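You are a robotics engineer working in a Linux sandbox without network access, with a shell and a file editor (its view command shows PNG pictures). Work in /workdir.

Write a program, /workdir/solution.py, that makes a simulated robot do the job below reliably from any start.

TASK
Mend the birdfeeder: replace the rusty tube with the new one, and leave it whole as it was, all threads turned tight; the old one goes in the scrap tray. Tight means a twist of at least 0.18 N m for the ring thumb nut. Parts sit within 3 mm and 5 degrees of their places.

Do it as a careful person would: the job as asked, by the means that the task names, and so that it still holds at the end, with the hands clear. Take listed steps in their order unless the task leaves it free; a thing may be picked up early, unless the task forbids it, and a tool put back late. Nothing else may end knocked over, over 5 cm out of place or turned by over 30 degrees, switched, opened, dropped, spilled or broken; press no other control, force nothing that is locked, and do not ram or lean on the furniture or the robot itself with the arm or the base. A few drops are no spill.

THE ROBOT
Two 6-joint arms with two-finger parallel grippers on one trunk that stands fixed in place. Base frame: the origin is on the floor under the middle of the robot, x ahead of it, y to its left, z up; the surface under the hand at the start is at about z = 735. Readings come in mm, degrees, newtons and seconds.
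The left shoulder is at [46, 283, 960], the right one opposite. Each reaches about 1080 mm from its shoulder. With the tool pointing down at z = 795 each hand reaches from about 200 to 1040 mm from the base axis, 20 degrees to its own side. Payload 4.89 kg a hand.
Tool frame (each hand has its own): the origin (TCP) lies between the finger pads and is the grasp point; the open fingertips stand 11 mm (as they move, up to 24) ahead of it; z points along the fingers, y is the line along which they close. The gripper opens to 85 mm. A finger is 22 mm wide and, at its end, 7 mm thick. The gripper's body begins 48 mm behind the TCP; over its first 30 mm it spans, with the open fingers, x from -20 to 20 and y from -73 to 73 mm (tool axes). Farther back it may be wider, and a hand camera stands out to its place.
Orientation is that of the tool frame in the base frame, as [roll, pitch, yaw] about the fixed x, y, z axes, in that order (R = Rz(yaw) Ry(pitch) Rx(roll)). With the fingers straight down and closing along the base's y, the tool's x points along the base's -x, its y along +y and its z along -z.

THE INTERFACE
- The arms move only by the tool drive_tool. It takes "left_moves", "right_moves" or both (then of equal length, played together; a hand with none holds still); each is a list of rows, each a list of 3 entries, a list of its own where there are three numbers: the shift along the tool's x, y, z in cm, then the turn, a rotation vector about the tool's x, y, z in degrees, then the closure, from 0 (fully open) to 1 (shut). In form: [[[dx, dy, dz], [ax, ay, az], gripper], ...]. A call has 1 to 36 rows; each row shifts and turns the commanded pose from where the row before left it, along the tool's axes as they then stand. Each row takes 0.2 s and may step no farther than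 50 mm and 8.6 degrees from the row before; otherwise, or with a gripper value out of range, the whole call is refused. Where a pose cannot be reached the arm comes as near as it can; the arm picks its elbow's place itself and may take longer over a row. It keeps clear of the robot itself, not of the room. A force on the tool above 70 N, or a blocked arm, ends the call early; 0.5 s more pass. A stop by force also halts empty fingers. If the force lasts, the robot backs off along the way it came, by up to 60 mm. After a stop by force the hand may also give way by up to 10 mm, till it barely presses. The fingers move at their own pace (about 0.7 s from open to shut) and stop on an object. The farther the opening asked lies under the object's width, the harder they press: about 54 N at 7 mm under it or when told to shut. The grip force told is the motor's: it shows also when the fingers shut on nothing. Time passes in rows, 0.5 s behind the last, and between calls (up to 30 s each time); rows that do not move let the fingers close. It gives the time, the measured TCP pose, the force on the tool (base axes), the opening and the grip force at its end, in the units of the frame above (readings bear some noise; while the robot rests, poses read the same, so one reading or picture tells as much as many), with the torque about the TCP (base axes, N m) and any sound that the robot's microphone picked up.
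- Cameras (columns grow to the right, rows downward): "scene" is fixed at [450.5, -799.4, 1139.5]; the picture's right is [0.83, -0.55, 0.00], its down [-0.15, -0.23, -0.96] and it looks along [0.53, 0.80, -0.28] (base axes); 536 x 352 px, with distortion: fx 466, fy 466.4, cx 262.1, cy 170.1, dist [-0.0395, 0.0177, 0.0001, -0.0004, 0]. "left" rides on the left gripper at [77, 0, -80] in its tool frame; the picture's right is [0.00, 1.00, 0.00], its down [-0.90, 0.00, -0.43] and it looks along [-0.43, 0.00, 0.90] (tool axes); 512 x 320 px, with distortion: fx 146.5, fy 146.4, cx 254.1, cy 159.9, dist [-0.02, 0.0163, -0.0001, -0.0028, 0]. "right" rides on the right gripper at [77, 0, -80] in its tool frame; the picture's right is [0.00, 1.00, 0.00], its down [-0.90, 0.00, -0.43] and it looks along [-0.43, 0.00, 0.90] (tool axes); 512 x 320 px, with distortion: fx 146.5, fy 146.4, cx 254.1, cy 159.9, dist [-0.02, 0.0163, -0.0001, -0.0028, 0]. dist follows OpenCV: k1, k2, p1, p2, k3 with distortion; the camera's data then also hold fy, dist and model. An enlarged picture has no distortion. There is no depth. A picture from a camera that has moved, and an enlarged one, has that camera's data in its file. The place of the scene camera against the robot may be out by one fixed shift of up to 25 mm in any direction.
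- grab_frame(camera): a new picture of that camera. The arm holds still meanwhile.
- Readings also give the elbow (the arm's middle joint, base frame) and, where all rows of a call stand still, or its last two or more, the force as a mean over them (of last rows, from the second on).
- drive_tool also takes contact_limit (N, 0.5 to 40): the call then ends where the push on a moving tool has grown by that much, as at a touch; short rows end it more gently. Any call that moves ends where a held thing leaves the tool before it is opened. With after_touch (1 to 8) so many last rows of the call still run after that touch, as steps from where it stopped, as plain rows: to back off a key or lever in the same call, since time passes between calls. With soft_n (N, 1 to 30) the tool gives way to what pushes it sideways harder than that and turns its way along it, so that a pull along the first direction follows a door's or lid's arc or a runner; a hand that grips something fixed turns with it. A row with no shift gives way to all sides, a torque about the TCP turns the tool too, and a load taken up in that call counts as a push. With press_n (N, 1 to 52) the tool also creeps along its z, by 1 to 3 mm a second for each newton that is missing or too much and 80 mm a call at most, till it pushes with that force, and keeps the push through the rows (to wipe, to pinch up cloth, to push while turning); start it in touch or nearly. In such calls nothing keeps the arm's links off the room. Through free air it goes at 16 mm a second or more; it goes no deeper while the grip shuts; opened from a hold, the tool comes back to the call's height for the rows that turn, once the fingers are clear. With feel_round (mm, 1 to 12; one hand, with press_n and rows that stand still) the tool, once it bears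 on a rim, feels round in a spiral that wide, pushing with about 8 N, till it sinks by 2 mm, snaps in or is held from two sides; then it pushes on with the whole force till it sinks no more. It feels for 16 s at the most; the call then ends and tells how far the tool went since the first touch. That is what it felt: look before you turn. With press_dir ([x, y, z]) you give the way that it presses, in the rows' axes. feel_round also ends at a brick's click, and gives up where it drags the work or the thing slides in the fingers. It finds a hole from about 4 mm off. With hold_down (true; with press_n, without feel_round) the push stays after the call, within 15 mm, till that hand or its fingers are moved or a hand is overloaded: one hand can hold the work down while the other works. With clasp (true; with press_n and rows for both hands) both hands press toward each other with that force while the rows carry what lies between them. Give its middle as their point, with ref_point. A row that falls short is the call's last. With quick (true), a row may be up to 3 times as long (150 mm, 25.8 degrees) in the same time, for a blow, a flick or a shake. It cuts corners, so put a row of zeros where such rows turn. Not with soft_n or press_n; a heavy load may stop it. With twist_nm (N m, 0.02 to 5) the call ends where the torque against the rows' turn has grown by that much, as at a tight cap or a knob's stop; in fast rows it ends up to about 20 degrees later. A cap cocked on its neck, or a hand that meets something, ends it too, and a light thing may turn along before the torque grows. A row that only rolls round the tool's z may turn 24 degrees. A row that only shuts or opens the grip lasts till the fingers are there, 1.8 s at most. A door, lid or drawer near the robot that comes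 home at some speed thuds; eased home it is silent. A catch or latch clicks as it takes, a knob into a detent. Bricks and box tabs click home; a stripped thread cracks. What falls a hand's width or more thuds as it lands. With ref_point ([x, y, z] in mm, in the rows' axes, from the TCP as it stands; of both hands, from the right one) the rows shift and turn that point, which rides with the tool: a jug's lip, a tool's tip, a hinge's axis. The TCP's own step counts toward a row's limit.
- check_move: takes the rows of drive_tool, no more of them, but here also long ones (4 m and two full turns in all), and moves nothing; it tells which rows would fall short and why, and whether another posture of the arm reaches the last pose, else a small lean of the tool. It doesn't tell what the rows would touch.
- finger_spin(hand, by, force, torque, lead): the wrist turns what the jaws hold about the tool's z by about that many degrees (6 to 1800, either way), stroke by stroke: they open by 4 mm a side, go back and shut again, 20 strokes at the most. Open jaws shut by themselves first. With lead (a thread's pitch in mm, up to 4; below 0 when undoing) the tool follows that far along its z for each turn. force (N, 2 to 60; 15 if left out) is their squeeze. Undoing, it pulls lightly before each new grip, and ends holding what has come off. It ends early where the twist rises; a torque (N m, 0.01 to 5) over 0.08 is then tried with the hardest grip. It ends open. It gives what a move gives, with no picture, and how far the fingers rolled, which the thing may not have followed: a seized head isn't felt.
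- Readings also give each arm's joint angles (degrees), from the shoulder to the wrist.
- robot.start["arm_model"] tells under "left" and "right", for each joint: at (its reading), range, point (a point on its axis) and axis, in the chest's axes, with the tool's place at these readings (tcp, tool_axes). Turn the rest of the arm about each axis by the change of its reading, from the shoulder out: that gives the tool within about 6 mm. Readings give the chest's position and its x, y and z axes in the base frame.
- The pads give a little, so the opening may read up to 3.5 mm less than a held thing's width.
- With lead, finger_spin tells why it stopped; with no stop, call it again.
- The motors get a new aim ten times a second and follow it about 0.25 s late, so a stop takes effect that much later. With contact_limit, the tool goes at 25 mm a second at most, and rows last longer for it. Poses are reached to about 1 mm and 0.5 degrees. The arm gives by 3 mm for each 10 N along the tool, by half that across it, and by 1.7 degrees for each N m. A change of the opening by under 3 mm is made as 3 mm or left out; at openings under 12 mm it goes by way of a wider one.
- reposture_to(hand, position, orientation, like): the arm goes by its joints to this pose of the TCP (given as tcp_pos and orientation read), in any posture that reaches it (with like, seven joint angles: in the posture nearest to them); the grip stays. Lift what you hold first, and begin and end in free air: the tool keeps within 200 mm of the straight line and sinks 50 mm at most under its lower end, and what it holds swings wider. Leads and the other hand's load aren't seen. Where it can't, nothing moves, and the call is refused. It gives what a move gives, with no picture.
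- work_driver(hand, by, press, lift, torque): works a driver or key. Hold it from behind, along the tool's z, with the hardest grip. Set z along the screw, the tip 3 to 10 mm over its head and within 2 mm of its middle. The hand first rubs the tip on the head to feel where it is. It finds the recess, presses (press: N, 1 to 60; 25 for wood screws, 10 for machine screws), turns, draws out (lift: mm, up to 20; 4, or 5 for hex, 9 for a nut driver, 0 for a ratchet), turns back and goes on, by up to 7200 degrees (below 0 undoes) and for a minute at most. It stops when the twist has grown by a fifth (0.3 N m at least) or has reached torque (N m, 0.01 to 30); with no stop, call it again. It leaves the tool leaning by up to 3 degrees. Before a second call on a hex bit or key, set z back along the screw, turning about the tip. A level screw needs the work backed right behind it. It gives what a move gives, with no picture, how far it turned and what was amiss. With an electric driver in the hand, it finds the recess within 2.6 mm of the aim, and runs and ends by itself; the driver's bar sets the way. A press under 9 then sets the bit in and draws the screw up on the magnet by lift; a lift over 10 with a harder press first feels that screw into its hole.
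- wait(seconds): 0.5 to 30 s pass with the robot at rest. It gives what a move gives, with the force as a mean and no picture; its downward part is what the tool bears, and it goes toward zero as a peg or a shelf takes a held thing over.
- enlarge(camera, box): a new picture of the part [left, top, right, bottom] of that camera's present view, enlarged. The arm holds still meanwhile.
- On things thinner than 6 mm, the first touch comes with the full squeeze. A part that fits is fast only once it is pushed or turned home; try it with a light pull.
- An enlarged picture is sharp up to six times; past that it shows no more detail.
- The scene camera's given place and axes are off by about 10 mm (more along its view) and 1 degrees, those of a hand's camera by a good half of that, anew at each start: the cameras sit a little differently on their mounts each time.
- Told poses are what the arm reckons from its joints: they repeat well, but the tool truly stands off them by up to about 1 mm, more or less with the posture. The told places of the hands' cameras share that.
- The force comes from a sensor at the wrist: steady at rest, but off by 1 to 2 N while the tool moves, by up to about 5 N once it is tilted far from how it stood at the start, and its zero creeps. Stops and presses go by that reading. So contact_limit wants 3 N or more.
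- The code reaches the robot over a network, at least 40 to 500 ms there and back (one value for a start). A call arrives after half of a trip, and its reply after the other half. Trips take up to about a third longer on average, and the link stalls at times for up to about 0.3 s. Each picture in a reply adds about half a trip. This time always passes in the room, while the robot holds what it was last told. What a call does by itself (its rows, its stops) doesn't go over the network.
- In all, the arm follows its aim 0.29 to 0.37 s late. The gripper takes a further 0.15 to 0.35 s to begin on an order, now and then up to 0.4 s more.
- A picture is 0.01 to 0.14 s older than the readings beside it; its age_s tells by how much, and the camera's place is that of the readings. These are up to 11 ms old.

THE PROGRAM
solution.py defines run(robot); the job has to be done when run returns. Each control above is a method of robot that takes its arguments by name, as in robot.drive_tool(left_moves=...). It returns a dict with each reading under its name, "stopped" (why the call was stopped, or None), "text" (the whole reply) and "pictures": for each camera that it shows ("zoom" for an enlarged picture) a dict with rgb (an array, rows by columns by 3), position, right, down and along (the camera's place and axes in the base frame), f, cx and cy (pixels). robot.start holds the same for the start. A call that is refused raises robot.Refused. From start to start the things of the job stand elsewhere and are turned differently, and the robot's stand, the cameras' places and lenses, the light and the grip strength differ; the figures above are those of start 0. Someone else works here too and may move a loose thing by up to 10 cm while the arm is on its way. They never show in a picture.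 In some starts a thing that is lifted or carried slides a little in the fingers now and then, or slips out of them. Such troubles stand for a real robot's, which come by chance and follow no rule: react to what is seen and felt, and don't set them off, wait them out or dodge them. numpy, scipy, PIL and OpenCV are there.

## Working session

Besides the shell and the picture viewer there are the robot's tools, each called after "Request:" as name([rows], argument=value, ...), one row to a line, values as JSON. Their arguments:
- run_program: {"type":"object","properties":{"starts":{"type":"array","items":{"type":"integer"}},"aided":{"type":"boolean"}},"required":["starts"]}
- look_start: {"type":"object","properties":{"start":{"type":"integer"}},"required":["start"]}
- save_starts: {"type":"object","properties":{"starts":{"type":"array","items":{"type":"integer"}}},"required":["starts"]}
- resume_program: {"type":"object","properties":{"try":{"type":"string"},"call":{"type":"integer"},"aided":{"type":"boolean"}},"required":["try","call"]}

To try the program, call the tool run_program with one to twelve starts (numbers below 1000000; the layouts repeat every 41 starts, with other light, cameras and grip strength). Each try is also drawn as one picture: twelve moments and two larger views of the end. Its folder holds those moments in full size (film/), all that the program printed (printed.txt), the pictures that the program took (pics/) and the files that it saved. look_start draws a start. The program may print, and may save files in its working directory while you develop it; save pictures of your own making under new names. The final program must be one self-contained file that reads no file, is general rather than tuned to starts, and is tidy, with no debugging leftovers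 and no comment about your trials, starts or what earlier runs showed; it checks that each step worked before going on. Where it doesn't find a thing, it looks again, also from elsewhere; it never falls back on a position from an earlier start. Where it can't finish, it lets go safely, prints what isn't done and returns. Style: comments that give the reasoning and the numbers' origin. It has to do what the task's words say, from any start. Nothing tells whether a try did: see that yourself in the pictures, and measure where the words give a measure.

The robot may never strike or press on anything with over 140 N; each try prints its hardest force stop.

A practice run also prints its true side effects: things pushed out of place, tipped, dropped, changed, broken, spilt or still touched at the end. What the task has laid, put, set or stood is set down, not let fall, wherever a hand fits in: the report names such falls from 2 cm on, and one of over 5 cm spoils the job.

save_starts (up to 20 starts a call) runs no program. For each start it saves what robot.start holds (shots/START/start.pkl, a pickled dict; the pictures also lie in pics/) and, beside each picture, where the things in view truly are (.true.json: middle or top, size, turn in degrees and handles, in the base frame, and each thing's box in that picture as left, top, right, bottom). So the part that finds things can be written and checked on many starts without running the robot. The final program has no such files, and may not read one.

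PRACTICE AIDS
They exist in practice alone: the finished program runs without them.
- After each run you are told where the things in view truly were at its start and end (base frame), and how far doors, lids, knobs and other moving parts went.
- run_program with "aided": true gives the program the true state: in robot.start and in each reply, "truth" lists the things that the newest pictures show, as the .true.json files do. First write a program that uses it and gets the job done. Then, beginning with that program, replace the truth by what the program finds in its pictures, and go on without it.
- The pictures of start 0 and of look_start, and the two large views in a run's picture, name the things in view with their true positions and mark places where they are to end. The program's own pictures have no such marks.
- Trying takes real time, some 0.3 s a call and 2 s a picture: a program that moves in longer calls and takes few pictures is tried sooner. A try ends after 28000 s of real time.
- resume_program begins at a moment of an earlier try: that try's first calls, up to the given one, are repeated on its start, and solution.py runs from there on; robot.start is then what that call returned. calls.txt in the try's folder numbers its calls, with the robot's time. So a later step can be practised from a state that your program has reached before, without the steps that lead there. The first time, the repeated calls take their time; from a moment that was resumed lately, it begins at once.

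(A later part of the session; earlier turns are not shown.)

View /workdir/v/ends.png

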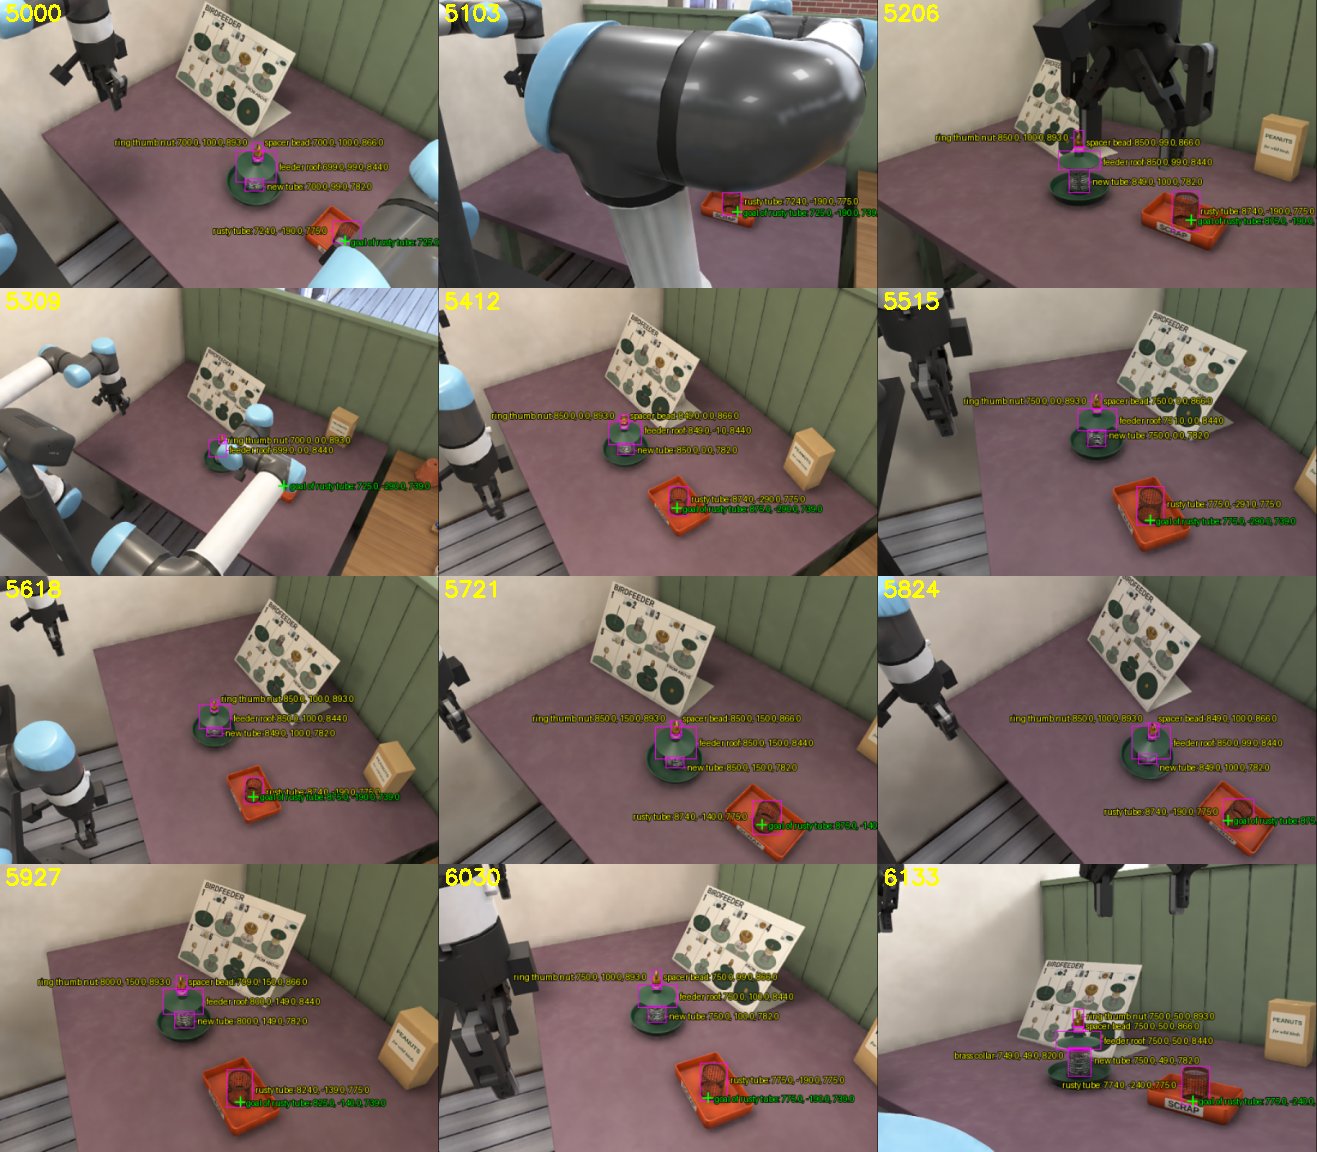

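```bash
cd /workdir && ls && wc -l src/* && cat build.sh && cat src/c_arm.py
```

```text
aided1.py
aided2.py
ba.py
build.sh
cal.pkl
camstat.pkl
camstat.py
cl.py
cs.py
cz.py
dd.py
dev.py
df.py
ds.py
e1.py
e2.py
e3.py
ed.py
ex.sh
ff.py
final_v1.py
final_v2.py
final_v3.py
fk.py
fm.py
hc.py
inj.py
lastv.py
lg.sh
lib0.py
lib1.py
log.txt
mg.py
mkinj.py
mos.py
ov.py
pics
pm.py
prep.py
rch.py
reg.py
rf.py
rl.py
runs
sh.py
shots
shp.py
sm.py
sol.py
solution.py
src
src_v1
src_v2
src_v3
src_v4
src_v5
start0
stress.py
t.py
t2.py
t3.py
t4.py
tab.py
tv.py
up.py
v
vis0.py
vw.py
  233 src/a_head.py
  405 src/b_vision.py
  219 src/c_arm.py
  888 src/d_job.py
 1745 total
cd /workdir; cat src/[a-z]_*.py > sol.py; python -m pyflakes sol.py 2>/dev/null
if [ "$1" = final ]; then cp sol.py solution.py; elif [ -n "$1" ]; then cat sol.py "$@" > solution.py; fi


# --------------------------------------------------------------------------- the arms

OPEN = 85.0
WRIST_LIMIT = 160.0     # the last joint ends at 175 degrees
STEEPEST = 57.0         # leaning more, the hand's body would meet the table


def roomy(width):
    """An opening that leaves 11 mm on each side of a part, and the nut's ring room to turn."""
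    return min(OPEN, max(width + 22, 40))


@dataclass
class Load:
    """What a hand holds, and the opening at which the fingers stopped on it."""

    thing: Thing
    pose: Pose      # in tool axes
    width: float


class Arm:
    """One arm with its hand and camera. drive_tool moves relative to the commanded pose, which
    it does not tell, so the arm keeps its own account of it (aim)."""

    def __init__(self, robot, side):
        self.robot, self.side, self.reply = robot, side, robot.start
        self.outer = 1 if side == "left" else -1
        self.base = np.array([60, 420 * self.outer, 960.0])  # where joints 1 and 2 meet
        self.home = self.facing(np.array([420, 300 * self.outer, 1120.0]), -Z)
        self.room = 490.0   # how far out the arm may swing: for now, as far as at home
        self.aim, self.opening, self.load = self.pose, OPEN, None
        self.lens = robot.start["pictures"][side]
        self.camera = self.pose.inverse() @ camera_pose(self.lens)
        self.mount, self.tint = np.zeros(6), None

    def reading(self, name):
        return self.reply[f"{self.side}_{name}"]

    @property
    def pose(self):
        axes = Rotation.from_euler("xyz", self.reading("orientation"), degrees=True)
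        return Pose(self.reading("tcp_pos"), axes.as_matrix())

    @property
    def carried(self):
        return self.pose @ self.load.pose

    # Link sizes are those of the arm model: upper arm and forearm 817 together, then links of
    # 133.5 (sideways) and 100 to the wrist, which lies 242 behind the TCP.

    def plane(self, point, z):
        """Outward and sideways direction of the arm's plane for a TCP and tool direction."""
        out = (point - 242 * z - self.base)[:2]
        heading = math.atan2(out[1], out[0]) + self.outer * math.asin(min(1, 133.5 / norm(out)))
        outward = np.array([math.cos(heading), math.sin(heading), 0])
        return outward, np.cross(Z, outward)

    def facing(self, point, z, roll=0.0):
        """The tool pose along z with the last joint turned by roll, clockwise, from its middle."""
        x = unit(np.cross(self.plane(point, z)[1], z))
        return Pose(point, np.column_stack([x, np.cross(z, x), z]) @ turn(roll * Z))

    def roll_of(self, tool):
        x = self.facing(tool.p, tool.z).R.T @ tool.R[:, 0]
        return math.degrees(math.atan2(x[1], x[0]))

    def forearm_end(self, tool):
        return tool.p - 242 * tool.z + 100 * self.facing(tool.p, tool.z).R[:, 0]

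    def reach(self, tool):
        """How much farther the arm could stretch at this pose."""
        end = self.forearm_end(tool) - self.base
        return 817 - math.hypot(end @ self.plane(tool.p, tool.z)[0], end[2])

    def from_other(self, point):
        """Level distance of a point from where the other hand waits."""
        return norm((point - self.home.p * (1, -1, 1))[:2])

    def cramped(self, tool):
        """Whether hand or forearm (40 mm in radius) would be farther out than there is room, or
        the robot would halt the arm to keep clear of itself: near the other hand (each is up to
        100 mm in radius, and this one may rise anywhere), or folded so far that the elbow swings
        back into the trunk (with the forearm's end about 60 mm from the shoulder's axis)."""
        end, (outward, sideways) = self.forearm_end(tool), self.plane(tool.p, tool.z)
        forearm = end + 133.5 * self.outer * sideways
        hand = tool(hand_corners(OPEN, OPEN))[..., 1] * self.outer
        return (max(forearm[1] * self.outer + 40, hand.max()) > self.room
                or min(map(self.from_other, (tool.p, tool(-242 * Z), end))) < 190
                or (end - self.base) @ outward < 120)

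    def within_reach(self, tool):
        """The pose, leant outward about the fingertips if the arm is too short for it."""
        for _ in range(40):
            if self.reach(tool) >= 2:
                return tool
            tool = tool.turned(turn(-self.plane(tool.p, tool.z)[1]), tool(24 * Z))
        raise Setback("a place is out of reach")

    def lowest(self, tool):
        """Height of the lowest point of hand and load, with room to let go of it."""
        span = (self.load.width, roomy(self.load.width)) if self.load else (self.opening,) * 2
        points = hand_corners(*span).reshape(-1, 3)
        if self.load:
            points = np.concatenate([points, self.load.pose(self.load.thing.points)])
        return tool(points)[:, 2].min()

    def path(self, target, step=35.0):
        """Poses on a straight line, turning so that the last joint never meets its end."""
        start = self.aim
        swing = turn_of(aligning(start.z, target.z))
        first, last = self.roll_of(start), self.roll_of(target)
        count = math.ceil(max(norm(target.p - start.p) / step,
                              math.hypot(norm(swing), last - first) / 7, 1))
        return [self.facing(start.p + share * (target.p - start.p), turn(share * swing) @ start.z,
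                            first + share * (last - first))
                for share in np.arange(1, count + 1) / count]

    def follow(self, poses, **options):
        """Drive through the poses. Returns why the move was stopped, if it was."""
        rows, last = [], self.aim
        for pose in poses:
            step = last.inverse() @ pose
            spin = turn_of(step.R)
            only_rolls = norm(step.p[:2]) + norm(spin[:2]) < 1e-6
            # A row may hold 50 mm and 8.6 degrees, or 24 degrees of pure roll.
            count = math.ceil(max(norm(step.p) / 48, norm(spin) / (23.9 if only_rolls else 8.5), 1))
            rows += [(turn(-spin * i / count) @ step.p / count, spin / count) for i in range(count)]
            last = pose
        closure = 1.0 if self.load else float(1 - self.opening / OPEN)
        rows = [[np.round(shift / 10, 5).tolist(), np.round(spin, 4).tolist(), closure]
                for shift, spin in rows]
        for i in range(0, len(rows), 36):
            self.reply = self.robot.drive_tool(**{f"{self.side}_moves": rows[i:i + 36]}, **options)
            if self.reply["stopped"]:
                break
        stopped = self.reply["stopped"]
        self.aim = self.pose if stopped or "press_n" in options else last
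        if self.load and (self.reading("gripper_force") < 8
                          or abs(self.reading("width") - self.load.width) > 3.5):
            name = self.load.thing.name
            self.release()
            raise Setback(f"the {name} slipped from the fingers")
        return stopped

    def glide(self, poses):
        """Follow poses through free air, and correct the account of the aim by where the tool
        comes to rest: poses are reached to 1 mm and 0.5 degrees, more is the account's error."""
        if self.follow([self.within_reach(pose) for pose in poses]):
            raise Setback(f"the {self.side} arm was stopped: {self.reply['stopped']}")
        shift, spin = self.pose.p - self.aim.p, turn_of(self.pose.R @ self.aim.R.T)
        gain = 1.0 if norm(shift) > 1.6 or norm(spin) > 0.6 else 0.35
        self.aim = Pose(self.aim.p + gain * shift, turn(gain * spin) @ self.aim.R)
        if norm(shift) > 30:  # the robot tells of no stop when it keeps clear of itself
            raise Setback(f"the {self.side} arm fell short of its aim")

    def move(self, target, step=35.0):
        self.glide(self.path(target, step))

    def settle(self, target):
        """Move, and once or twice again if the tool stands off by more than it need."""
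        target = self.within_reach(target)
        for _ in range(3):
            self.move(target, 15)
            if norm(self.pose.p - target.p) < 0.9 and angle(self.pose.z, target.z) < 0.4:
                break

    def probe(self, poses, limit=4.0):
        """Follow poses till a touch; the force reading is good to 2 N in motion."""
        return self.follow([self.within_reach(pose) for pose in poses], contact_limit=limit)

    def open(self, opening):
        self.load, self.opening = None, opening
        self.follow([self.aim])

    def release(self):
        self.open(roomy(self.load.width))

    def close(self, width):
        """Shut the fingers. Returns whether they stopped on something of about that width."""
        self.opening = 0.0
        self.follow([self.aim])
        self.opening = self.reading("width")
        return abs(self.opening - width) < 3.5 and self.reading("gripper_force") > 15

    def look(self, point, radius):
        """An enlarged picture of what lies within a radius of a point."""
        eye = self.pose @ self.camera @ Pose(self.mount[:3], turn(self.mount[3:]))
        x, y, depth = eye.inverse()(point)
        scale = self.lens["f"] / max(depth, 30)
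        size = np.array(self.lens["rgb"].shape[1::-1])
        half = size / 2 * np.clip(2 * radius * scale / size[1], 1 / 6, 1)  # sharp up to 6 times
        middle = np.clip((self.lens["cx"] + x * scale, self.lens["cy"] + y * scale),
                         half, size - half)
        box = [int(edge) for edge in np.rint([*(middle - half), *(middle + half)])]
        picture = self.robot.enlarge(camera=self.side, box=box)["pictures"]["zoom"]
        view = View(picture, self.tint, self.mount, self.pose, self.reading("width"))
        self.tint = view.tint
        return view

    def awkwardness(self, tool, shut, opening, obstacles, roll=0.0):
        """How poor a pose is to work in (0 is ideal); infinite if it is out of reach or the hand
        would touch the table or one of the obstacle points."""
        if angle(tool.z, -Z) > STEEPEST or self.cramped(tool):
            return math.inf
        spare, wrist = self.reach(tool), self.roll_of(tool)
        body = tool(hand_corners(shut, opening)[[3, 4, 5, 9, 10, 11]])[..., 2].min()
        forearm = self.forearm_end(tool)[2] - 70  # a joint's housing, with some air
        if spare < 3 or abs(wrist) > WRIST_LIMIT or min(body - 8, forearm - 15) < TABLE:
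            return math.inf
        gap = clearance(tool, shut, opening, obstacles)
        joints = np.array([tool(-242 * Z), self.forearm_end(tool)])
        if gap < 1 or np.linalg.norm(obstacles[:, None] - joints, axis=-1).min() < 80:
            return math.inf
        outward, sideways = self.plane(tool.p, tool.z)
        return (abs(wrist - roll) / 100 + max(0, 1 - spare / 25) + max(0, 12 - gap) / 6
                + abs(tool.z @ sideways) + 3 * max(0, -tool.z @ outward))
```

```bash
cd /workdir && cat src/a_head.py
```

```text
"""Mend the birdfeeder: swap its rusty tube for the new one.

The feeder is a stack on a threaded rod that stands in a dish: tube, brass collar, roof,
spacer bead, ring thumb nut. The program takes the stack off from the top, sets the parts
down on free table, stands the old tube in the scrap tray, and builds the stack up again
round the new tube. Every place comes from the hand cameras: the outline of a part's known
shape is fitted to the picture. Units are mm, degrees, newtons and newton metres.
"""
import contextlib
import itertools
import math
from dataclasses import dataclass

import cv2
import numpy as np
from scipy.ndimage import binary_fill_holes, label
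from scipy.optimize import least_squares, minimize
from scipy.spatial.transform import Rotation

TABLE = 735.0  # height of the work surface, from the robot's description
X, Y, Z = np.eye(3)


class Trouble(Exception):
    """The job cannot go on."""


class Setback(Trouble):
    """A move went wrong: the part has to be looked for and taken anew."""


# --------------------------------------------------------------------------- geometry

def norm(v):
    return float(np.linalg.norm(v))


def unit(v):
    return v / np.linalg.norm(v, axis=-1, keepdims=True)


def turn(vector):
    """Rotation matrix of a rotation vector in degrees."""
    return Rotation.from_rotvec(vector, degrees=True).as_matrix()


def turn_of(matrix):
    return Rotation.from_matrix(matrix).as_rotvec(degrees=True)


def angle(a, b):
    return math.degrees(math.atan2(norm(np.cross(a, b)), a @ b))


def aligning(a, b):
    """The smallest rotation that takes direction a to direction b."""
    axis = np.cross(a, b)
    return turn(angle(a, b) * (unit(axis) if norm(axis) > 1e-9 else X))


def on_table(point, height=0.0):
    return np.array([point[0], point[1], TABLE + height])


class Pose:
    """A place p and axes R. A part's origin is the middle of its foot, its z its axis."""

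    def __init__(self, p, R=np.eye(3)):
        self.p, self.R = np.array(p, float), R

    def __matmul__(self, other):
        return Pose(self(other.p), self.R @ other.R)

    def __call__(self, points):
        return points @ self.R.T + self.p

    def inverse(self):
        return Pose(-self.R.T @ self.p, self.R.T)

    def shifted(self, by):
        return Pose(self.p + by, self.R)

    def turned(self, rotation, pivot):
        return Pose(pivot + rotation @ (self.p - pivot), rotation @ self.R)

    @property
    def z(self):
        return self.R[:, 2]

    @property
    def tilt(self):
        return angle(self.z, Z)


# --------------------------------------------------------------------------- the things

CIRCLE = np.linspace(0, 2 * np.pi, 96, endpoint=False)


def lathe(*circles):
    """Points on circles (radius, height) round the z axis."""
    return np.concatenate([np.stack([r * np.cos(CIRCLE), r * np.sin(CIRCLE), 0 * CIRCLE + h], 1)
                           for r, h in circles])


def ring(radius, wire, height):
    """Points on a ring that stands in the xz plane."""
    a, b = np.meshgrid(CIRCLE[::2], CIRCLE[::6])
    r = radius + wire * np.cos(b)
    points = np.stack([r * np.cos(a), wire * np.sin(b), height + r * np.sin(a)], -1)
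    return points.reshape(-1, 3)


def rectangle(half_x, half_y, corner, height):
    """Points all round a rectangle with rounded corners."""
    edge = np.stack([np.cos(CIRCLE), np.sin(CIRCLE)], 1)
    edge *= (half_x, half_y) / np.abs(edge).max(1, keepdims=True)
    limit = np.array([half_x, half_y]) - corner
    inner = np.clip(edge, -limit, limit)
    return np.column_stack([inner + corner * unit(edge - inner), 0 * CIRCLE + height])


@dataclass(eq=False)
class Thing:
    """What is known of a thing beforehand: its shape and colour, and how it can be held."""

    name: str
    colour: str
    pieces: list            # point sets; their convex hulls together give the outline
    seat: float = 0.0       # height of its foot over the table in the whole feeder
    grip: float = 0.0       # height on its axis at which the pads take it ...
    bite: float = 8.0       # ... this far behind the fingertips
    width: float = 0.0      # its width there
    leans: tuple = (0, 8)   # angles between tool and axis at which it can go on the rod
    holds: tuple = ()       # pinches for when it lies askew: (y, z, slant from y toward z, width)
    bore: tuple = ()        # its hole, if the outline tells little: radius, heights of both ends
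    reversible: bool = False
    mesh: bool = False
    sheen: tuple = ()       # other colours that it shows: brass is rust in shade, cream in glare

    def __post_init__(self):
        self.points = np.concatenate(self.pieces)
        self.radius = np.linalg.norm(self.pieces[0][:, :2], axis=1).max()
        self.height = self.points[:, 2].max()
        self.middle = Z * self.height / 2
        self.size = np.linalg.norm(self.points - self.middle, axis=1).max()
        foot = np.linalg.norm(self.points[self.points[:, 2] < 0.1], axis=1).max()
        self.tipping = math.degrees(math.atan2(foot, self.height / 2))

    def at(self, pose):
        return [pose(piece) for piece in self.pieces]

    def ends(self, pose):
        """A pose, and the same one turned end over end."""
        return [pose, pose.turned(turn(180 * pose.R[:, 0]), pose(self.middle))]


# Sizes are the parts' own, measured from their outlines in calibrated close-ups.
ROD_TOP = 147.5
PITCH = 2.0             # of the rod's thread
THREAD = 8.0            # length of thread that the tight nut covers
HOOPS = np.arange(9.2, 58, 6)   # heights of a tube's wire hoops
TUBE_WALL = lathe(*[(27, h) for h in range(0, 73, 8)])
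# The rod would meet the palm if a tube were taken from straight above, hence its lean.
TUBE = dict(pieces=[TUBE_WALL], seat=11, grip=57, bite=12, width=54, leans=(35, 40),
            holds=((0, 50, 0, 54), (0, 36, 0, 54)), reversible=True, mesh=True)
OLD_TUBE = Thing("rusty tube", "rust", **TUBE)
NEW_TUBE = Thing("new tube", "silver", **TUBE)
# Collar, roof and bead are taken as deep as can be: the fingertips end 1 to 3 mm over the
# tube's rim, the roof's slope and the roof's knob. The slope gets the most room, because
# it rises toward the knob and would wedge the closing fingers.
COLLAR = Thing("brass collar", "gold",
               [lathe((27.3, 7), (27.3, 18.8)), lathe((22.7, 0), (22.7, 7))],
               seat=76, grip=14, bite=6, width=55, bore=(19, 0, 18.8), sheen=("rust", "cream"),
               holds=((0, 14, 0, 55), (0, 9, 0, 55), (-17, 9.4, 90, 19)))
ROOF = Thing("roof", "green",
             [lathe((55.1, 0), (55.1, 1.7), (44, 4.9), (33, 8), (22, 11.1), (12, 14)),
              lathe((12, 14), (12, 29))],
             seat=95, grip=25, width=24, bore=(3.7, 0, 29),
             holds=((0, 25, 0, 24), (0, 26.5, 0, 24), (-43, 2.6, 98, 7)))
BEAD = Thing("spacer bead", "cream", [lathe((9.2, 0), (11.1, 1.9), (11.1, 11.9), (9.1, 14))],
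             seat=124, grip=10, width=22, reversible=True, bore=(3.7, 0, 14),
             holds=((0, 7, 0, 22), (0, 11, 0, 22), (0, 7, 90, 14)))
# The nut is held by the flat of its ring, where it cannot spin in the fingers.
NUT = Thing("ring thumb nut", "gold", [lathe((12.7, 0), (12.7, 16.1)), ring(10.5, 2.7, 27)],
            seat=138, grip=27, width=6, leans=(0,), sheen=("rust",),
            holds=((0, 11, 0, 25), (0, 27, 0, 6), (0, 20, 90, 40)))
WHOLE = [NEW_TUBE, COLLAR, ROOF, BEAD, NUT]

DISH = Thing("dish", "green", [lathe((68, 0), (81.1, 25))])
FEEDER = Thing("feeder", "green", DISH.pieces + [ROOF.pieces[0] + Z * ROOF.seat])
TRAY = Thing("scrap tray", "orange",
             [np.concatenate([rectangle(58.7, 83.5, 10, 0), rectangle(60.5, 85.3, 10, 33.5)])])
DISH_FLOOR, TRAY_FLOOR = 10.0, 4.0
# Floor, socket ring, rim and rod of the dish, as things to keep the hand off.
DISH_SURFACE = np.concatenate(
    [lathe((30, 17), (42, 9), (54, 9), (66, 9), (73, 16), (77, 25), (81, 25))[::2],
     lathe(*[(3, h) for h in np.linspace(15, ROD_TOP, 24)])[::16]])
# The hand comes down and goes up straight, so it cannot work under the roof.
UNDER_ROOF = lathe(*[(ROOF.radius, h) for h in range(15, ROOF.seat, 10)])[::4]


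def fingertip(opening):
    """How far the fingertips stand ahead of the TCP. They swing on 57 mm links, which gives
    the stated 11 mm when open and 24 mm when shut."""
    return math.sqrt(57 ** 2 - (opening / 2 - 6.3) ** 2) - 33


def hand_boxes(shut, opening):
    """Boxes (low corner, high corner) round the +y half of the hand, in tool axes, while the
    fingers move between two openings. The first is the fingertip."""
    inner, outer, tip = shut / 2, opening / 2, fingertip(shut)
    return np.array([[(-11.5, inner, tip - 8), (11.5, outer + 8, tip)],
                     [(-13, inner, tip - 28), (13, outer + 20, tip - 8)],
                     [(-19, inner, -48), (19, outer + 31, tip - 28)],
                     [(-20, 0, -78), (20, 73, -48)],       # palm and knuckles
                     [(-60, 0, -242), (45, 45, -78)],      # body, up to the wrist
                     [(45, 0, -125), (100, 16, -73)]])     # camera


def hand_corners(shut, opening):
    """The eight corners of each box, for both halves of the hand."""
    boxes = hand_boxes(shut, opening)
    half = np.stack([boxes[:, pick, (0, 1, 2)] for pick in np.ndindex(2, 2, 2)], 1)
    return np.concatenate([half, half * (1, -1, 1)])


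def clearance(tool, shut, opening, points):
    """The least distance from the hand to any of the points; 0 if one is inside it."""
    points = tool.inverse()(points)
    points[:, 1] = abs(points[:, 1])
    return min(np.linalg.norm(points - np.clip(points, low, high), axis=1).min()
               for low, high in hand_boxes(shut, opening))
```

```bash
cd /workdir && sed -n 1,420p src/d_job.py
```

```text
# --------------------------------------------------------------------------- the job

DOWN = np.diag([-1.0, 1.0, -1.0])   # the tool's axes when it points down a part's axis
# Middles of overlapping pictures that cover the table, those in front of the robot first.
SWEEP = [on_table(p) for p in ((520, 200), (780, 200), (780, -200), (520, -200), (780, 0),
                               (780, 420), (520, 420), (1000, 200), (1000, -200), (650, -420))]
HIGH = 310.0    # at this height the fingers clear the tallest thing, the 265 mm leaflet
SLANT = 22      # lean for looking at a tube; from straight above its hoops hide each other
SURE = 0.65     # share of an outline on edges that makes a fit sure; wrong shapes get under half
TIGHT = 0.28    # the twist of 0.18 that is asked for, and half as much again to be sure


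@dataclass
class Grasp:
    """A planned grip: the part's width there, and the opening to come with."""

    arm: Arm
    part: Pose      # where the part is (a reversible one perhaps counted from its other end)
    tool: Pose
    width: float
    opening: float
    final: bool     # whether the part can go to its goal in this grip


def grips(thing, pose, askew):
    """Ways to take a thing, as (cost, part pose, tool pose, width): those in which it can go on
    the rod or, if askew, all pinches from all sides, to bring it to free table and stand it up."""
    holds, leans, bites = [(0, thing.grip, 0, thing.width)], thing.leans, [(thing.bite, 0)]
    if askew:
        holds = {(side * y, z, side * slant, width)
                 for y, z, slant, width in thing.holds for side in (1, -1)}
        # Against a wall only the ends of the pads, or one half of their width, get at the part.
        leans, bites = range(-175, 180, 10), [(8, 0), (3, 0), (6, 6), (6, -6)]
    floor = pose(thing.points)[:, 2].min()
    for end, (y, z, slant, width), yaw, lean in itertools.product(
            thing.ends(pose)[:1 + thing.reversible], sorted(holds), range(0, 360, 15), leans):
        frame = end @ Pose(0 * Z, turn(yaw * Z)) @ Pose((0, y, z), turn(slant * X))
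        axes = frame.R @ turn(-lean * Y) @ DOWN
        if angle(axes[:, 2], -Z) > STEEPEST:
            continue
        # To set the part down the tool may lean 55 degrees, or 35 with the camera under it.
        # The tilt that is left then is the cost, more so if it takes yet another grip.
        tilt = max(0, angle(axes[:, 2], -end.z) - (35 if axes[:, 0] @ end.z < -0.3 else 55))
        cost = (tilt / 10 + 3 * (tilt > 0.7 * thing.tipping) if askew
                else abs(lean - leans[0]) / 20)
        for bite, aside in bites:
            tool = Pose(frame.p + axes @ (aside, 0, bite - fingertip(width)), axes)
            tips = tool(hand_corners(width, width + 10)[[0, 6]])[..., 2].min()
            lift = max(0, floor + 1.8 - tips)  # keep the fingertips off what the part lies on
            tool = tool.shifted(lift * Z)
            if (lift < 7 and bite + lift * axes[2, 2] > 2
                    and clearance(tool, width + 3, roomy(width), end(thing.points)) > 0):
                loose = (lift + bites[0][0] - bite + 2 * abs(aside)) / 10
                yield cost + loose + 3 * abs(axes[2, 1]), end, tool, width


class Job:
    """Keeps account of where each thing is, and works out the next move from that alone. So
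    after a setback it only has to find the part again to go on."""

    def __init__(self, robot):
        self.arms = [Arm(robot, "left"), Arm(robot, "right")]
        self.busy = None                        # the arm that is out over the table
        self.where = {}                         # poses of the things that are not in a hand
        self.stacked = [OLD_TUBE, *WHOLE[1:]]   # what sits on the rod, from the bottom up
        self.prepared = False                   # whether cameras and table have been measured
        self.tight = False                      # whether the nut has been tightened anew
        self.free = np.zeros(GRID.shape[:2], bool)  # cells seen to be bare table
        self.balked = []                        # tool poses at which the fingers met something
        self.moving = None                      # the thing whose move is not finished
        self.doubts = 0                         # grasps given up since the last one that held

    # ---- what is where

    def obstacles(self, but=None):
        points = [pose(DISH_SURFACE if thing is DISH else thing.points[::2])
                  for thing, pose in self.where.items() if thing is not but]
        if ROOF in self.stacked and but is not ROOF:
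            points.append(self.where[DISH](UNDER_ROOF))
        return np.concatenate(points)

    def alike(self, thing):
        """Pieces of the other known things that have much the same colour."""
        colours = {"gold": ("gold", "rust"), "rust": ("orange",)}.get(thing.colour, (thing.colour,))
        known = dict(self.where)
        known.update({arm.load.thing: arm.carried for arm in self.arms if arm.load})
        return [piece for other, pose in known.items()
                if other is not thing and other.colour in colours for piece in other.at(pose)]

    def seat_of(self, thing):
        return Pose(self.where[DISH].p + Z * thing.seat)

    def off_rod(self, pose):
        return norm((pose.p - self.where[DISH].p)[:2])

    def strays(self):
        """Parts that lie loose in the dish or on its rim."""
        return [thing for thing in (OLD_TUBE, *WHOLE)
                if thing in self.where and thing not in self.stacked
                and self.off_rod(self.where[thing].shifted(self.where[thing].R @ thing.middle))
                < DISH.radius]

    # ---- getting about

    def use(self, arm):
        if self.busy not in (None, arm):
            self.retire()
        self.busy = arm

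    def retire(self):
        if self.busy:
            self.travel(self.busy, self.busy.home)
        self.busy = None

    def aloft(self, arm, tool):
        """The pose, raised till hand and load are 11 mm over the rod, or over the nut on it."""
        top = NUT.seat + NUT.height if NUT in self.stacked else ROD_TOP
        return tool.shifted(Z * max(0, TABLE + top + 11 - arm.lowest(tool)))

    def rise(self, arm):
        above = self.aloft(arm, arm.aim)
        if above.p[2] - arm.aim.p[2] > 2:
            arm.move(above, 15 if arm.load else 35)

    def travel(self, arm, target):
        """Go straight up, then across at a safe height to the target or a place over it."""
        self.use(arm)
        self.rise(arm)
        target = arm.within_reach(self.aloft(arm, target))
        arm.glide([self.aloft(arm, pose) for pose in arm.path(target)])

    def arm_for(self, point):
        """The arm to look at a place with: one with room to lean there, best the busy one."""
        return max(self.arms, key=lambda arm: (
            arm.from_other(point) > 350,
            arm.reach(arm.facing(point + 200 * Z, -Z)) + 60 * (arm is self.busy)))

    def hover(self, arm, point, height, lean=0, side=0, roll=0):
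        """Point the tool at a place from a height over it, leaning outward as near to the given
        angle as the arm can. Returns whether it got there; if not, other looks have to do."""
        outward, sideways = arm.plane(point, -Z)
        for _, lean in sorted((abs(other - lean), other) for other in range(0, 56, 2)):
            z = turn(side * outward) @ turn(-lean * sideways) @ -Z
            tool = arm.facing(point + height * z / z[2], z, roll)
            if arm.reach(tool) > 15 and not arm.cramped(tool):
                try:
                    self.travel(arm, tool)
                except Setback as setback:
                    print(f"Leaving out one look: {setback}.")
                    return False
                return True
        return False

    # ---- finding things

    def survey(self):
        """Map the bare table, and find the feeder and the tray."""
        for arm in self.arms:
            arm.move(arm.home)
            self.map_table(arm.look(on_table(arm.home.p), math.inf))
        found = {}
        for count, place in enumerate(SWEEP):
            if count >= 4 and len(found) == 2:
                break
            view = self.scan(place)
            for thing in (FEEDER, TRAY) if view else ():
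                for point in sightings(view, thing, [], False):
                    pose, match = fit([view], shifted_guesses(thing, Pose(point), 20), [])
                    # The cameras are not calibrated yet, so half a match will do.
                    if match > found.get(thing, (None, SURE / 2))[1]:
                        found[thing] = pose, match
        if len(found) < 2:
            raise Trouble("the feeder or the scrap tray is nowhere to be seen")
        self.where[TRAY] = found[TRAY][0]
        self.set_dish(found[FEEDER][0])

    def map_table(self, view):
        """Note the bare table in a view. A wall may stand where it ends, so the arms stay 20 mm
        inside its width."""
        self.free |= sample(view.masks["table"], view.project(GRID)) > 0.5
        width = GRID[0, self.free.sum(0) * CELL > 80, 1]
        for arm in self.arms:
            arm.room = np.max(width * arm.outer - 20, initial=arm.room)

    def scan(self, place):
        """A wide picture of a place, taken from over everything on the table."""
        arm = self.arm_for(place)
        if not self.hover(arm, place, HIGH):
            return None
        view = arm.look(place, 200)
        self.map_table(view)
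        return view

    def set_dish(self, pose):
        shift = pose.p - self.where.get(DISH, pose).p
        self.where[DISH] = pose
        for thing in self.stacked:
            self.where[thing] = (self.where[thing].shifted(shift) if thing in self.where
                                 else self.seat_of(thing))

    def calibrate(self, arm):
        """Find how the camera really sits on the hand (it may be out by several mm), from the
        rims of dish and roof seen with the wrist rolled and leant in different ways."""
        views, outlines = [], []
        for lean, roll in ((38, 0), (22, 85), (10, 150), (10, -150), (22, -85), (22, 0)):
            middle = self.where[DISH].p + 60 * Z
            if self.hover(arm, middle, 185, lean, roll=roll):
                view = arm.look(middle, 125)
                guess = Guess(FEEDER, self.where[DISH], (9, 9, 9, 0, 0, 0))
                _, x = fit_area([view], [guess], [])
                views.append(view)
                outlines.append(Outline(view, FEEDER.at(guess(x)), view.masks["green"],
                                        view.masks["table"], 6))
        spread = np.array([5, 5, 8, 0.6, 0.6, 0.6, 20, 20])  # of the mount, as stated; of the dish

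        def feeder(x):
            for view in views:
                view.remount(x[:6])
            return self.where[DISH].shifted([*x[6:], 0])

        def misfit(x):
            pieces = FEEDER.at(feeder(x))
            return np.concatenate([outline.misfit(pieces) for outline in outlines] + [x / spread])

        x = np.zeros(8)
        for loss in ("soft_l1", "cauchy", "cauchy"):
            x = least_squares(misfit, x, loss=loss, x_scale=spread).x
            pieces = FEEDER.at(feeder(x))
            outlines = [Outline(view, pieces, view.masks["green"], view.masks["table"], 4)
                        for view in views]
        # A good fit has some 90 edge points a picture, a fifth of a pixel off.
        if (abs(misfit(x)) < 1).sum() < 300:
            return False
        arm.mount = x[:6]
        self.set_dish(feeder(x))
        return True

    def see_dish(self, arm):
        """Measure where the dish, and so the rod, stands now; it is not fixed to the table."""
        for radius, spread in ((110, 4), (200, 40)):
            view = arm.look(self.where[DISH].p + 60 * Z, radius)
            pose, match = fit([view], shifted_guesses(DISH, self.where[DISH], spread),
                              self.alike(DISH))
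            if match > SURE / 2:  # the roof may hide half of the rim
                self.set_dish(pose)
                return view
        raise Setback("the dish is not seen where it stood")

    def see(self, arm, thing, spread):
        """Measure a loose thing anew near its last place. Returns whether it is there. A close
        look only confirms an earlier one and shows every flaw, so less is asked of it."""
        pose = self.where[thing]
        view = arm.look(pose(thing.middle), 1.2 * thing.size + 2 * spread)
        pose, match = fit([view], shifted_guesses(thing, pose, spread), self.alike(thing))
        if match > self.needed(thing, pose) * (0.7 if spread < 10 else 1):
            self.where[thing] = pose
            return True
        return False

    def crowded(self, thing, pose):
        """Whether a thing is in or at the dish or the tray."""
        return any(norm((pose.p - self.where[other].p)[:2]) < other.radius + thing.size
                   for other in (DISH, TRAY) if other is not thing)

    def needed(self, thing, pose):
        """The match to ask of a fit: less where dish or tray hide the thing. The roof is too big
        to be hidden, and the dish's own edges make a false one match by up to 0.4. A mesh has a
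        ragged outline, and blur halves the match of the new tube's hoops (a false one has 0.2)."""
        if self.crowded(thing, pose) and thing not in self.stacked:
            return SURE * (0.7 if thing is ROOF else 0.5)
        return SURE * {NEW_TUBE: 0.55, OLD_TUBE: 0.8}.get(thing, 1)

    def find(self, thing, near):
        """Search for a thing, beginning near a place; a weak match counts only if no better one
        turns up. Returns whether it was found."""
        self.forget(thing)
        best, most, seen = None, 0, []
        for point in self.places(thing, near):
            if any(norm(point - other) < 25 for other in seen):
                continue
            seen.append(point)
            pose, match = self.examine(thing, point)
            if match > max(most, self.needed(thing, pose)):
                best, most = pose, match
                if most > min(SURE, 1.5 * self.needed(thing, pose)):
                    break
        if best is None:
            return False
        seat = self.seat_of(thing)
        if norm(best.p - seat.p) < 4 and best.tilt < 6:
            best = Pose(seat.p, aligning(best.z, Z) @ best.R)
            self.stacked.append(thing)
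        self.where[thing] = best
        return True

    def places(self, thing, near):
        """Where to look closely: at the feeder if the thing was lost over it (the hand stops up
        to 100 mm after a slip), then wherever a scan of the table shows the thing's colour."""
        rod = self.where[DISH].p
        if norm((near - rod)[:2]) < 100 + 2 * thing.radius:
            yield rod
        flanks = [rod + (60, 170, 0), rod + (60, -170, 0)]  # these show what the feeder hides
        ground = DISH.at(self.where[DISH]) + TRAY.at(self.where[TRAY])
        known = self.alike(thing) + [piece for other, pose in self.where.items()
                                     if other not in (DISH, TRAY) for piece in other.at(pose)]
        for place in [on_table(near)] + sorted(SWEEP + flanks, key=lambda p: norm(p - near)):
            view = self.scan(place)
            if view:
                yield from sightings(view, thing, known, view.cover(ground) > 0)

    def examine(self, thing, point):
        """Look at a place from four sides. Returns how the thing would lie there, and the match."""
        arm, views, alike = self.arm_for(point), [], self.alike(thing)
        off_rod = self.off_rod(Pose(point))
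        if off_rod < 1:  # the whole feeder; upright, the thing would be on its seat
            foot, span = self.seat_of(thing), np.array([75, 75, ROD_TOP + 25])
        else:
            foot = Pose(on_table(point, DISH_FLOOR * (off_rod < DISH.radius)))
            span = np.array([15, 15, 25]) + thing.size * np.array([0.5, 0.5, 1])
        middle = on_table(point, span[2] / 2)
        # The wrist is rolled so that the camera's own offset adds to the slant.
        for lean, side, roll in ((10, -25, 70), (32, 0, 0), (10, 25, -70),
                                 (SLANT, 0, -30) if thing.mesh else (0, 0, -140)):
            if self.hover(arm, middle, HIGH - span[2] / 2, lean, side, roll):
                views.append(arm.look(middle, span[0] + thing.size + 15))
        if len(views) < 2:
            return foot, 0
        pose, match = fit(views, shifted_guesses(thing, foot, 10), alike)
        if thing is ROOF and off_rod < DISH.radius:
            pose, match = better((pose, match), fit_propped(views, self.where[DISH]))
        if match < 1.3 * SURE * (0.8 if thing.mesh else 1):
            pose, match = better((pose, match),
                                 fit_fallen(views, thing, on_table(point), span, alike))
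        if thing.reversible:
            pose = min(thing.ends(pose), key=lambda end: end.tilt)
        # Depth is good to 4 mm. Away from dish and tray nothing lies higher than on the roof.
        height = pose(thing.points)[:, 2].min() - TABLE
        if height < -4 or height > 18 and not self.crowded(thing, pose):
            return pose, 0
        return pose.shifted(-Z * height * (height < 4)), match

    def see_load(self, arm):
        """Measure how the part sits in the fingers: it can slide along and turn in the pads."""
        load, tool = arm.load, arm.pose
        thing, alike = load.thing, self.alike(arm.load.thing)
        view = arm.look(arm.carried(thing.middle), 1.2 * thing.size + 10)
        slid = fit([view], [Guess(thing, arm.carried, (4, 0.7, 4, 0, 0, 0), tool.R)], alike)
        turned = fit([view], [Guess(thing, arm.carried, (5, 0.7, 5, 0, 10, 0), tool.R)], alike)
        # A turn that moves the outline by less than 1.5 mm cannot be told from none, nor can one
        # of the nut in the plane of its ring, which the camera sees edge-on.
        shows = math.radians(angle(slid[0].z, turned[0].z)) * thing.size > 1.5
        edge_on = thing is NUT and load.width < 2 * NUT.width
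        pose, match = better(slid, turned) if shows and not edge_on else slid
        if match > SURE / 2:
            load.pose = tool.inverse() @ pose

    # ---- taking

    def plan_grasp(self, thing, goal):
        """The handiest grasp of either arm, if there is any; best one that serves for the goal."""
        obstacles, best, least = self.obstacles(but=thing), None, math.inf
        for askew in (False, True):
            if least < 5:
                break
            ways = sorted(grips(thing, self.where[thing], askew), key=lambda way: way[0])
            for arm in self.arms:
                spare = self.reach_for(arm, thing, goal)
                final = spare > 0 and not askew
                basis = 5 * (not final) + np.clip(1 - spare / 60, 0, 1)
                for cost, part, tool, width in ways:
                    cost += basis + 0.3 * (arm is not self.busy) + self.misgivings(tool)
                    for extra, opening in ((0, roomy(width)), (0.7, width + 10)):  # if it is tight
                        if cost + extra < least:
                            total = cost + extra + arm.awkwardness(tool, width, opening, obstacles)
                            if total < least:
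                                best, least = Grasp(arm, part, tool, width, opening, final), total
        return best

    def misgivings(self, tool):
        """Cost of a pose like one that failed, or with the wrist out where the leaflet stands."""
        behind = tool(-242 * Z)[0] - self.where[DISH].p[0] - DISH.radius
        return max(0, behind / 15) + 2 * sum(
            norm(tool.p - other.p) < 20 and abs(tool.R[:, 1] @ other.R[:, 1]) > 0.9
            for other in self.balked)

    @staticmethod
    def reach_for(arm, thing, point):
        """Reach to spare with the part held over the rod's height at a point."""
        z = turn(-thing.leans[0] * arm.plane(point, -Z)[1]) @ -Z
        return arm.reach(arm.facing(on_table(point, ROD_TOP + thing.grip) - 16 * z, z))

    def take(self, thing, grasp):
        """Grip a thing and lift it. It is measured from on high, from just over it and from
        between the fingers, since it may be moved meanwhile. Returns whether it is held."""
        arm, hold = grasp.arm, grasp.part.inverse() @ grasp.tool
        self.where[thing] = grasp.part
        behind = grasp.tool.inverse()(grasp.part(thing.points))[:, 2].min()
        back = Pose(Z * (behind - fingertip(grasp.opening) - 10))  # fingertips 10 mm short of it
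        arm.opening = grasp.opening
        self.travel(arm, grasp.tool @ back)
        if self.moved(arm, thing, 15, 8):
            return False
        arm.move(self.where[thing] @ hold @ back)
        if self.moved(arm, thing, 6, 4):
            return False
        arm.settle(self.where[thing] @ hold @ back)
        if arm.probe(arm.path(self.where[thing] @ hold, 5), 6):
            self.balked.append(self.where[thing] @ hold)
            raise Setback(f"the fingers met something on their way to the {thing.name}")
        if thing not in self.stacked and self.moved(arm, thing, 4, 2.5):
            self.withdraw(arm)
            return False
        if not arm.close(grasp.width):
            arm.open(grasp.opening)
            self.balked.append(arm.pose)
            raise Setback(f"the fingers missed the {thing.name}")
        # Closing centres the part between the pads and lays it flat against them.
        held = arm.pose.inverse() @ self.where[thing]
```

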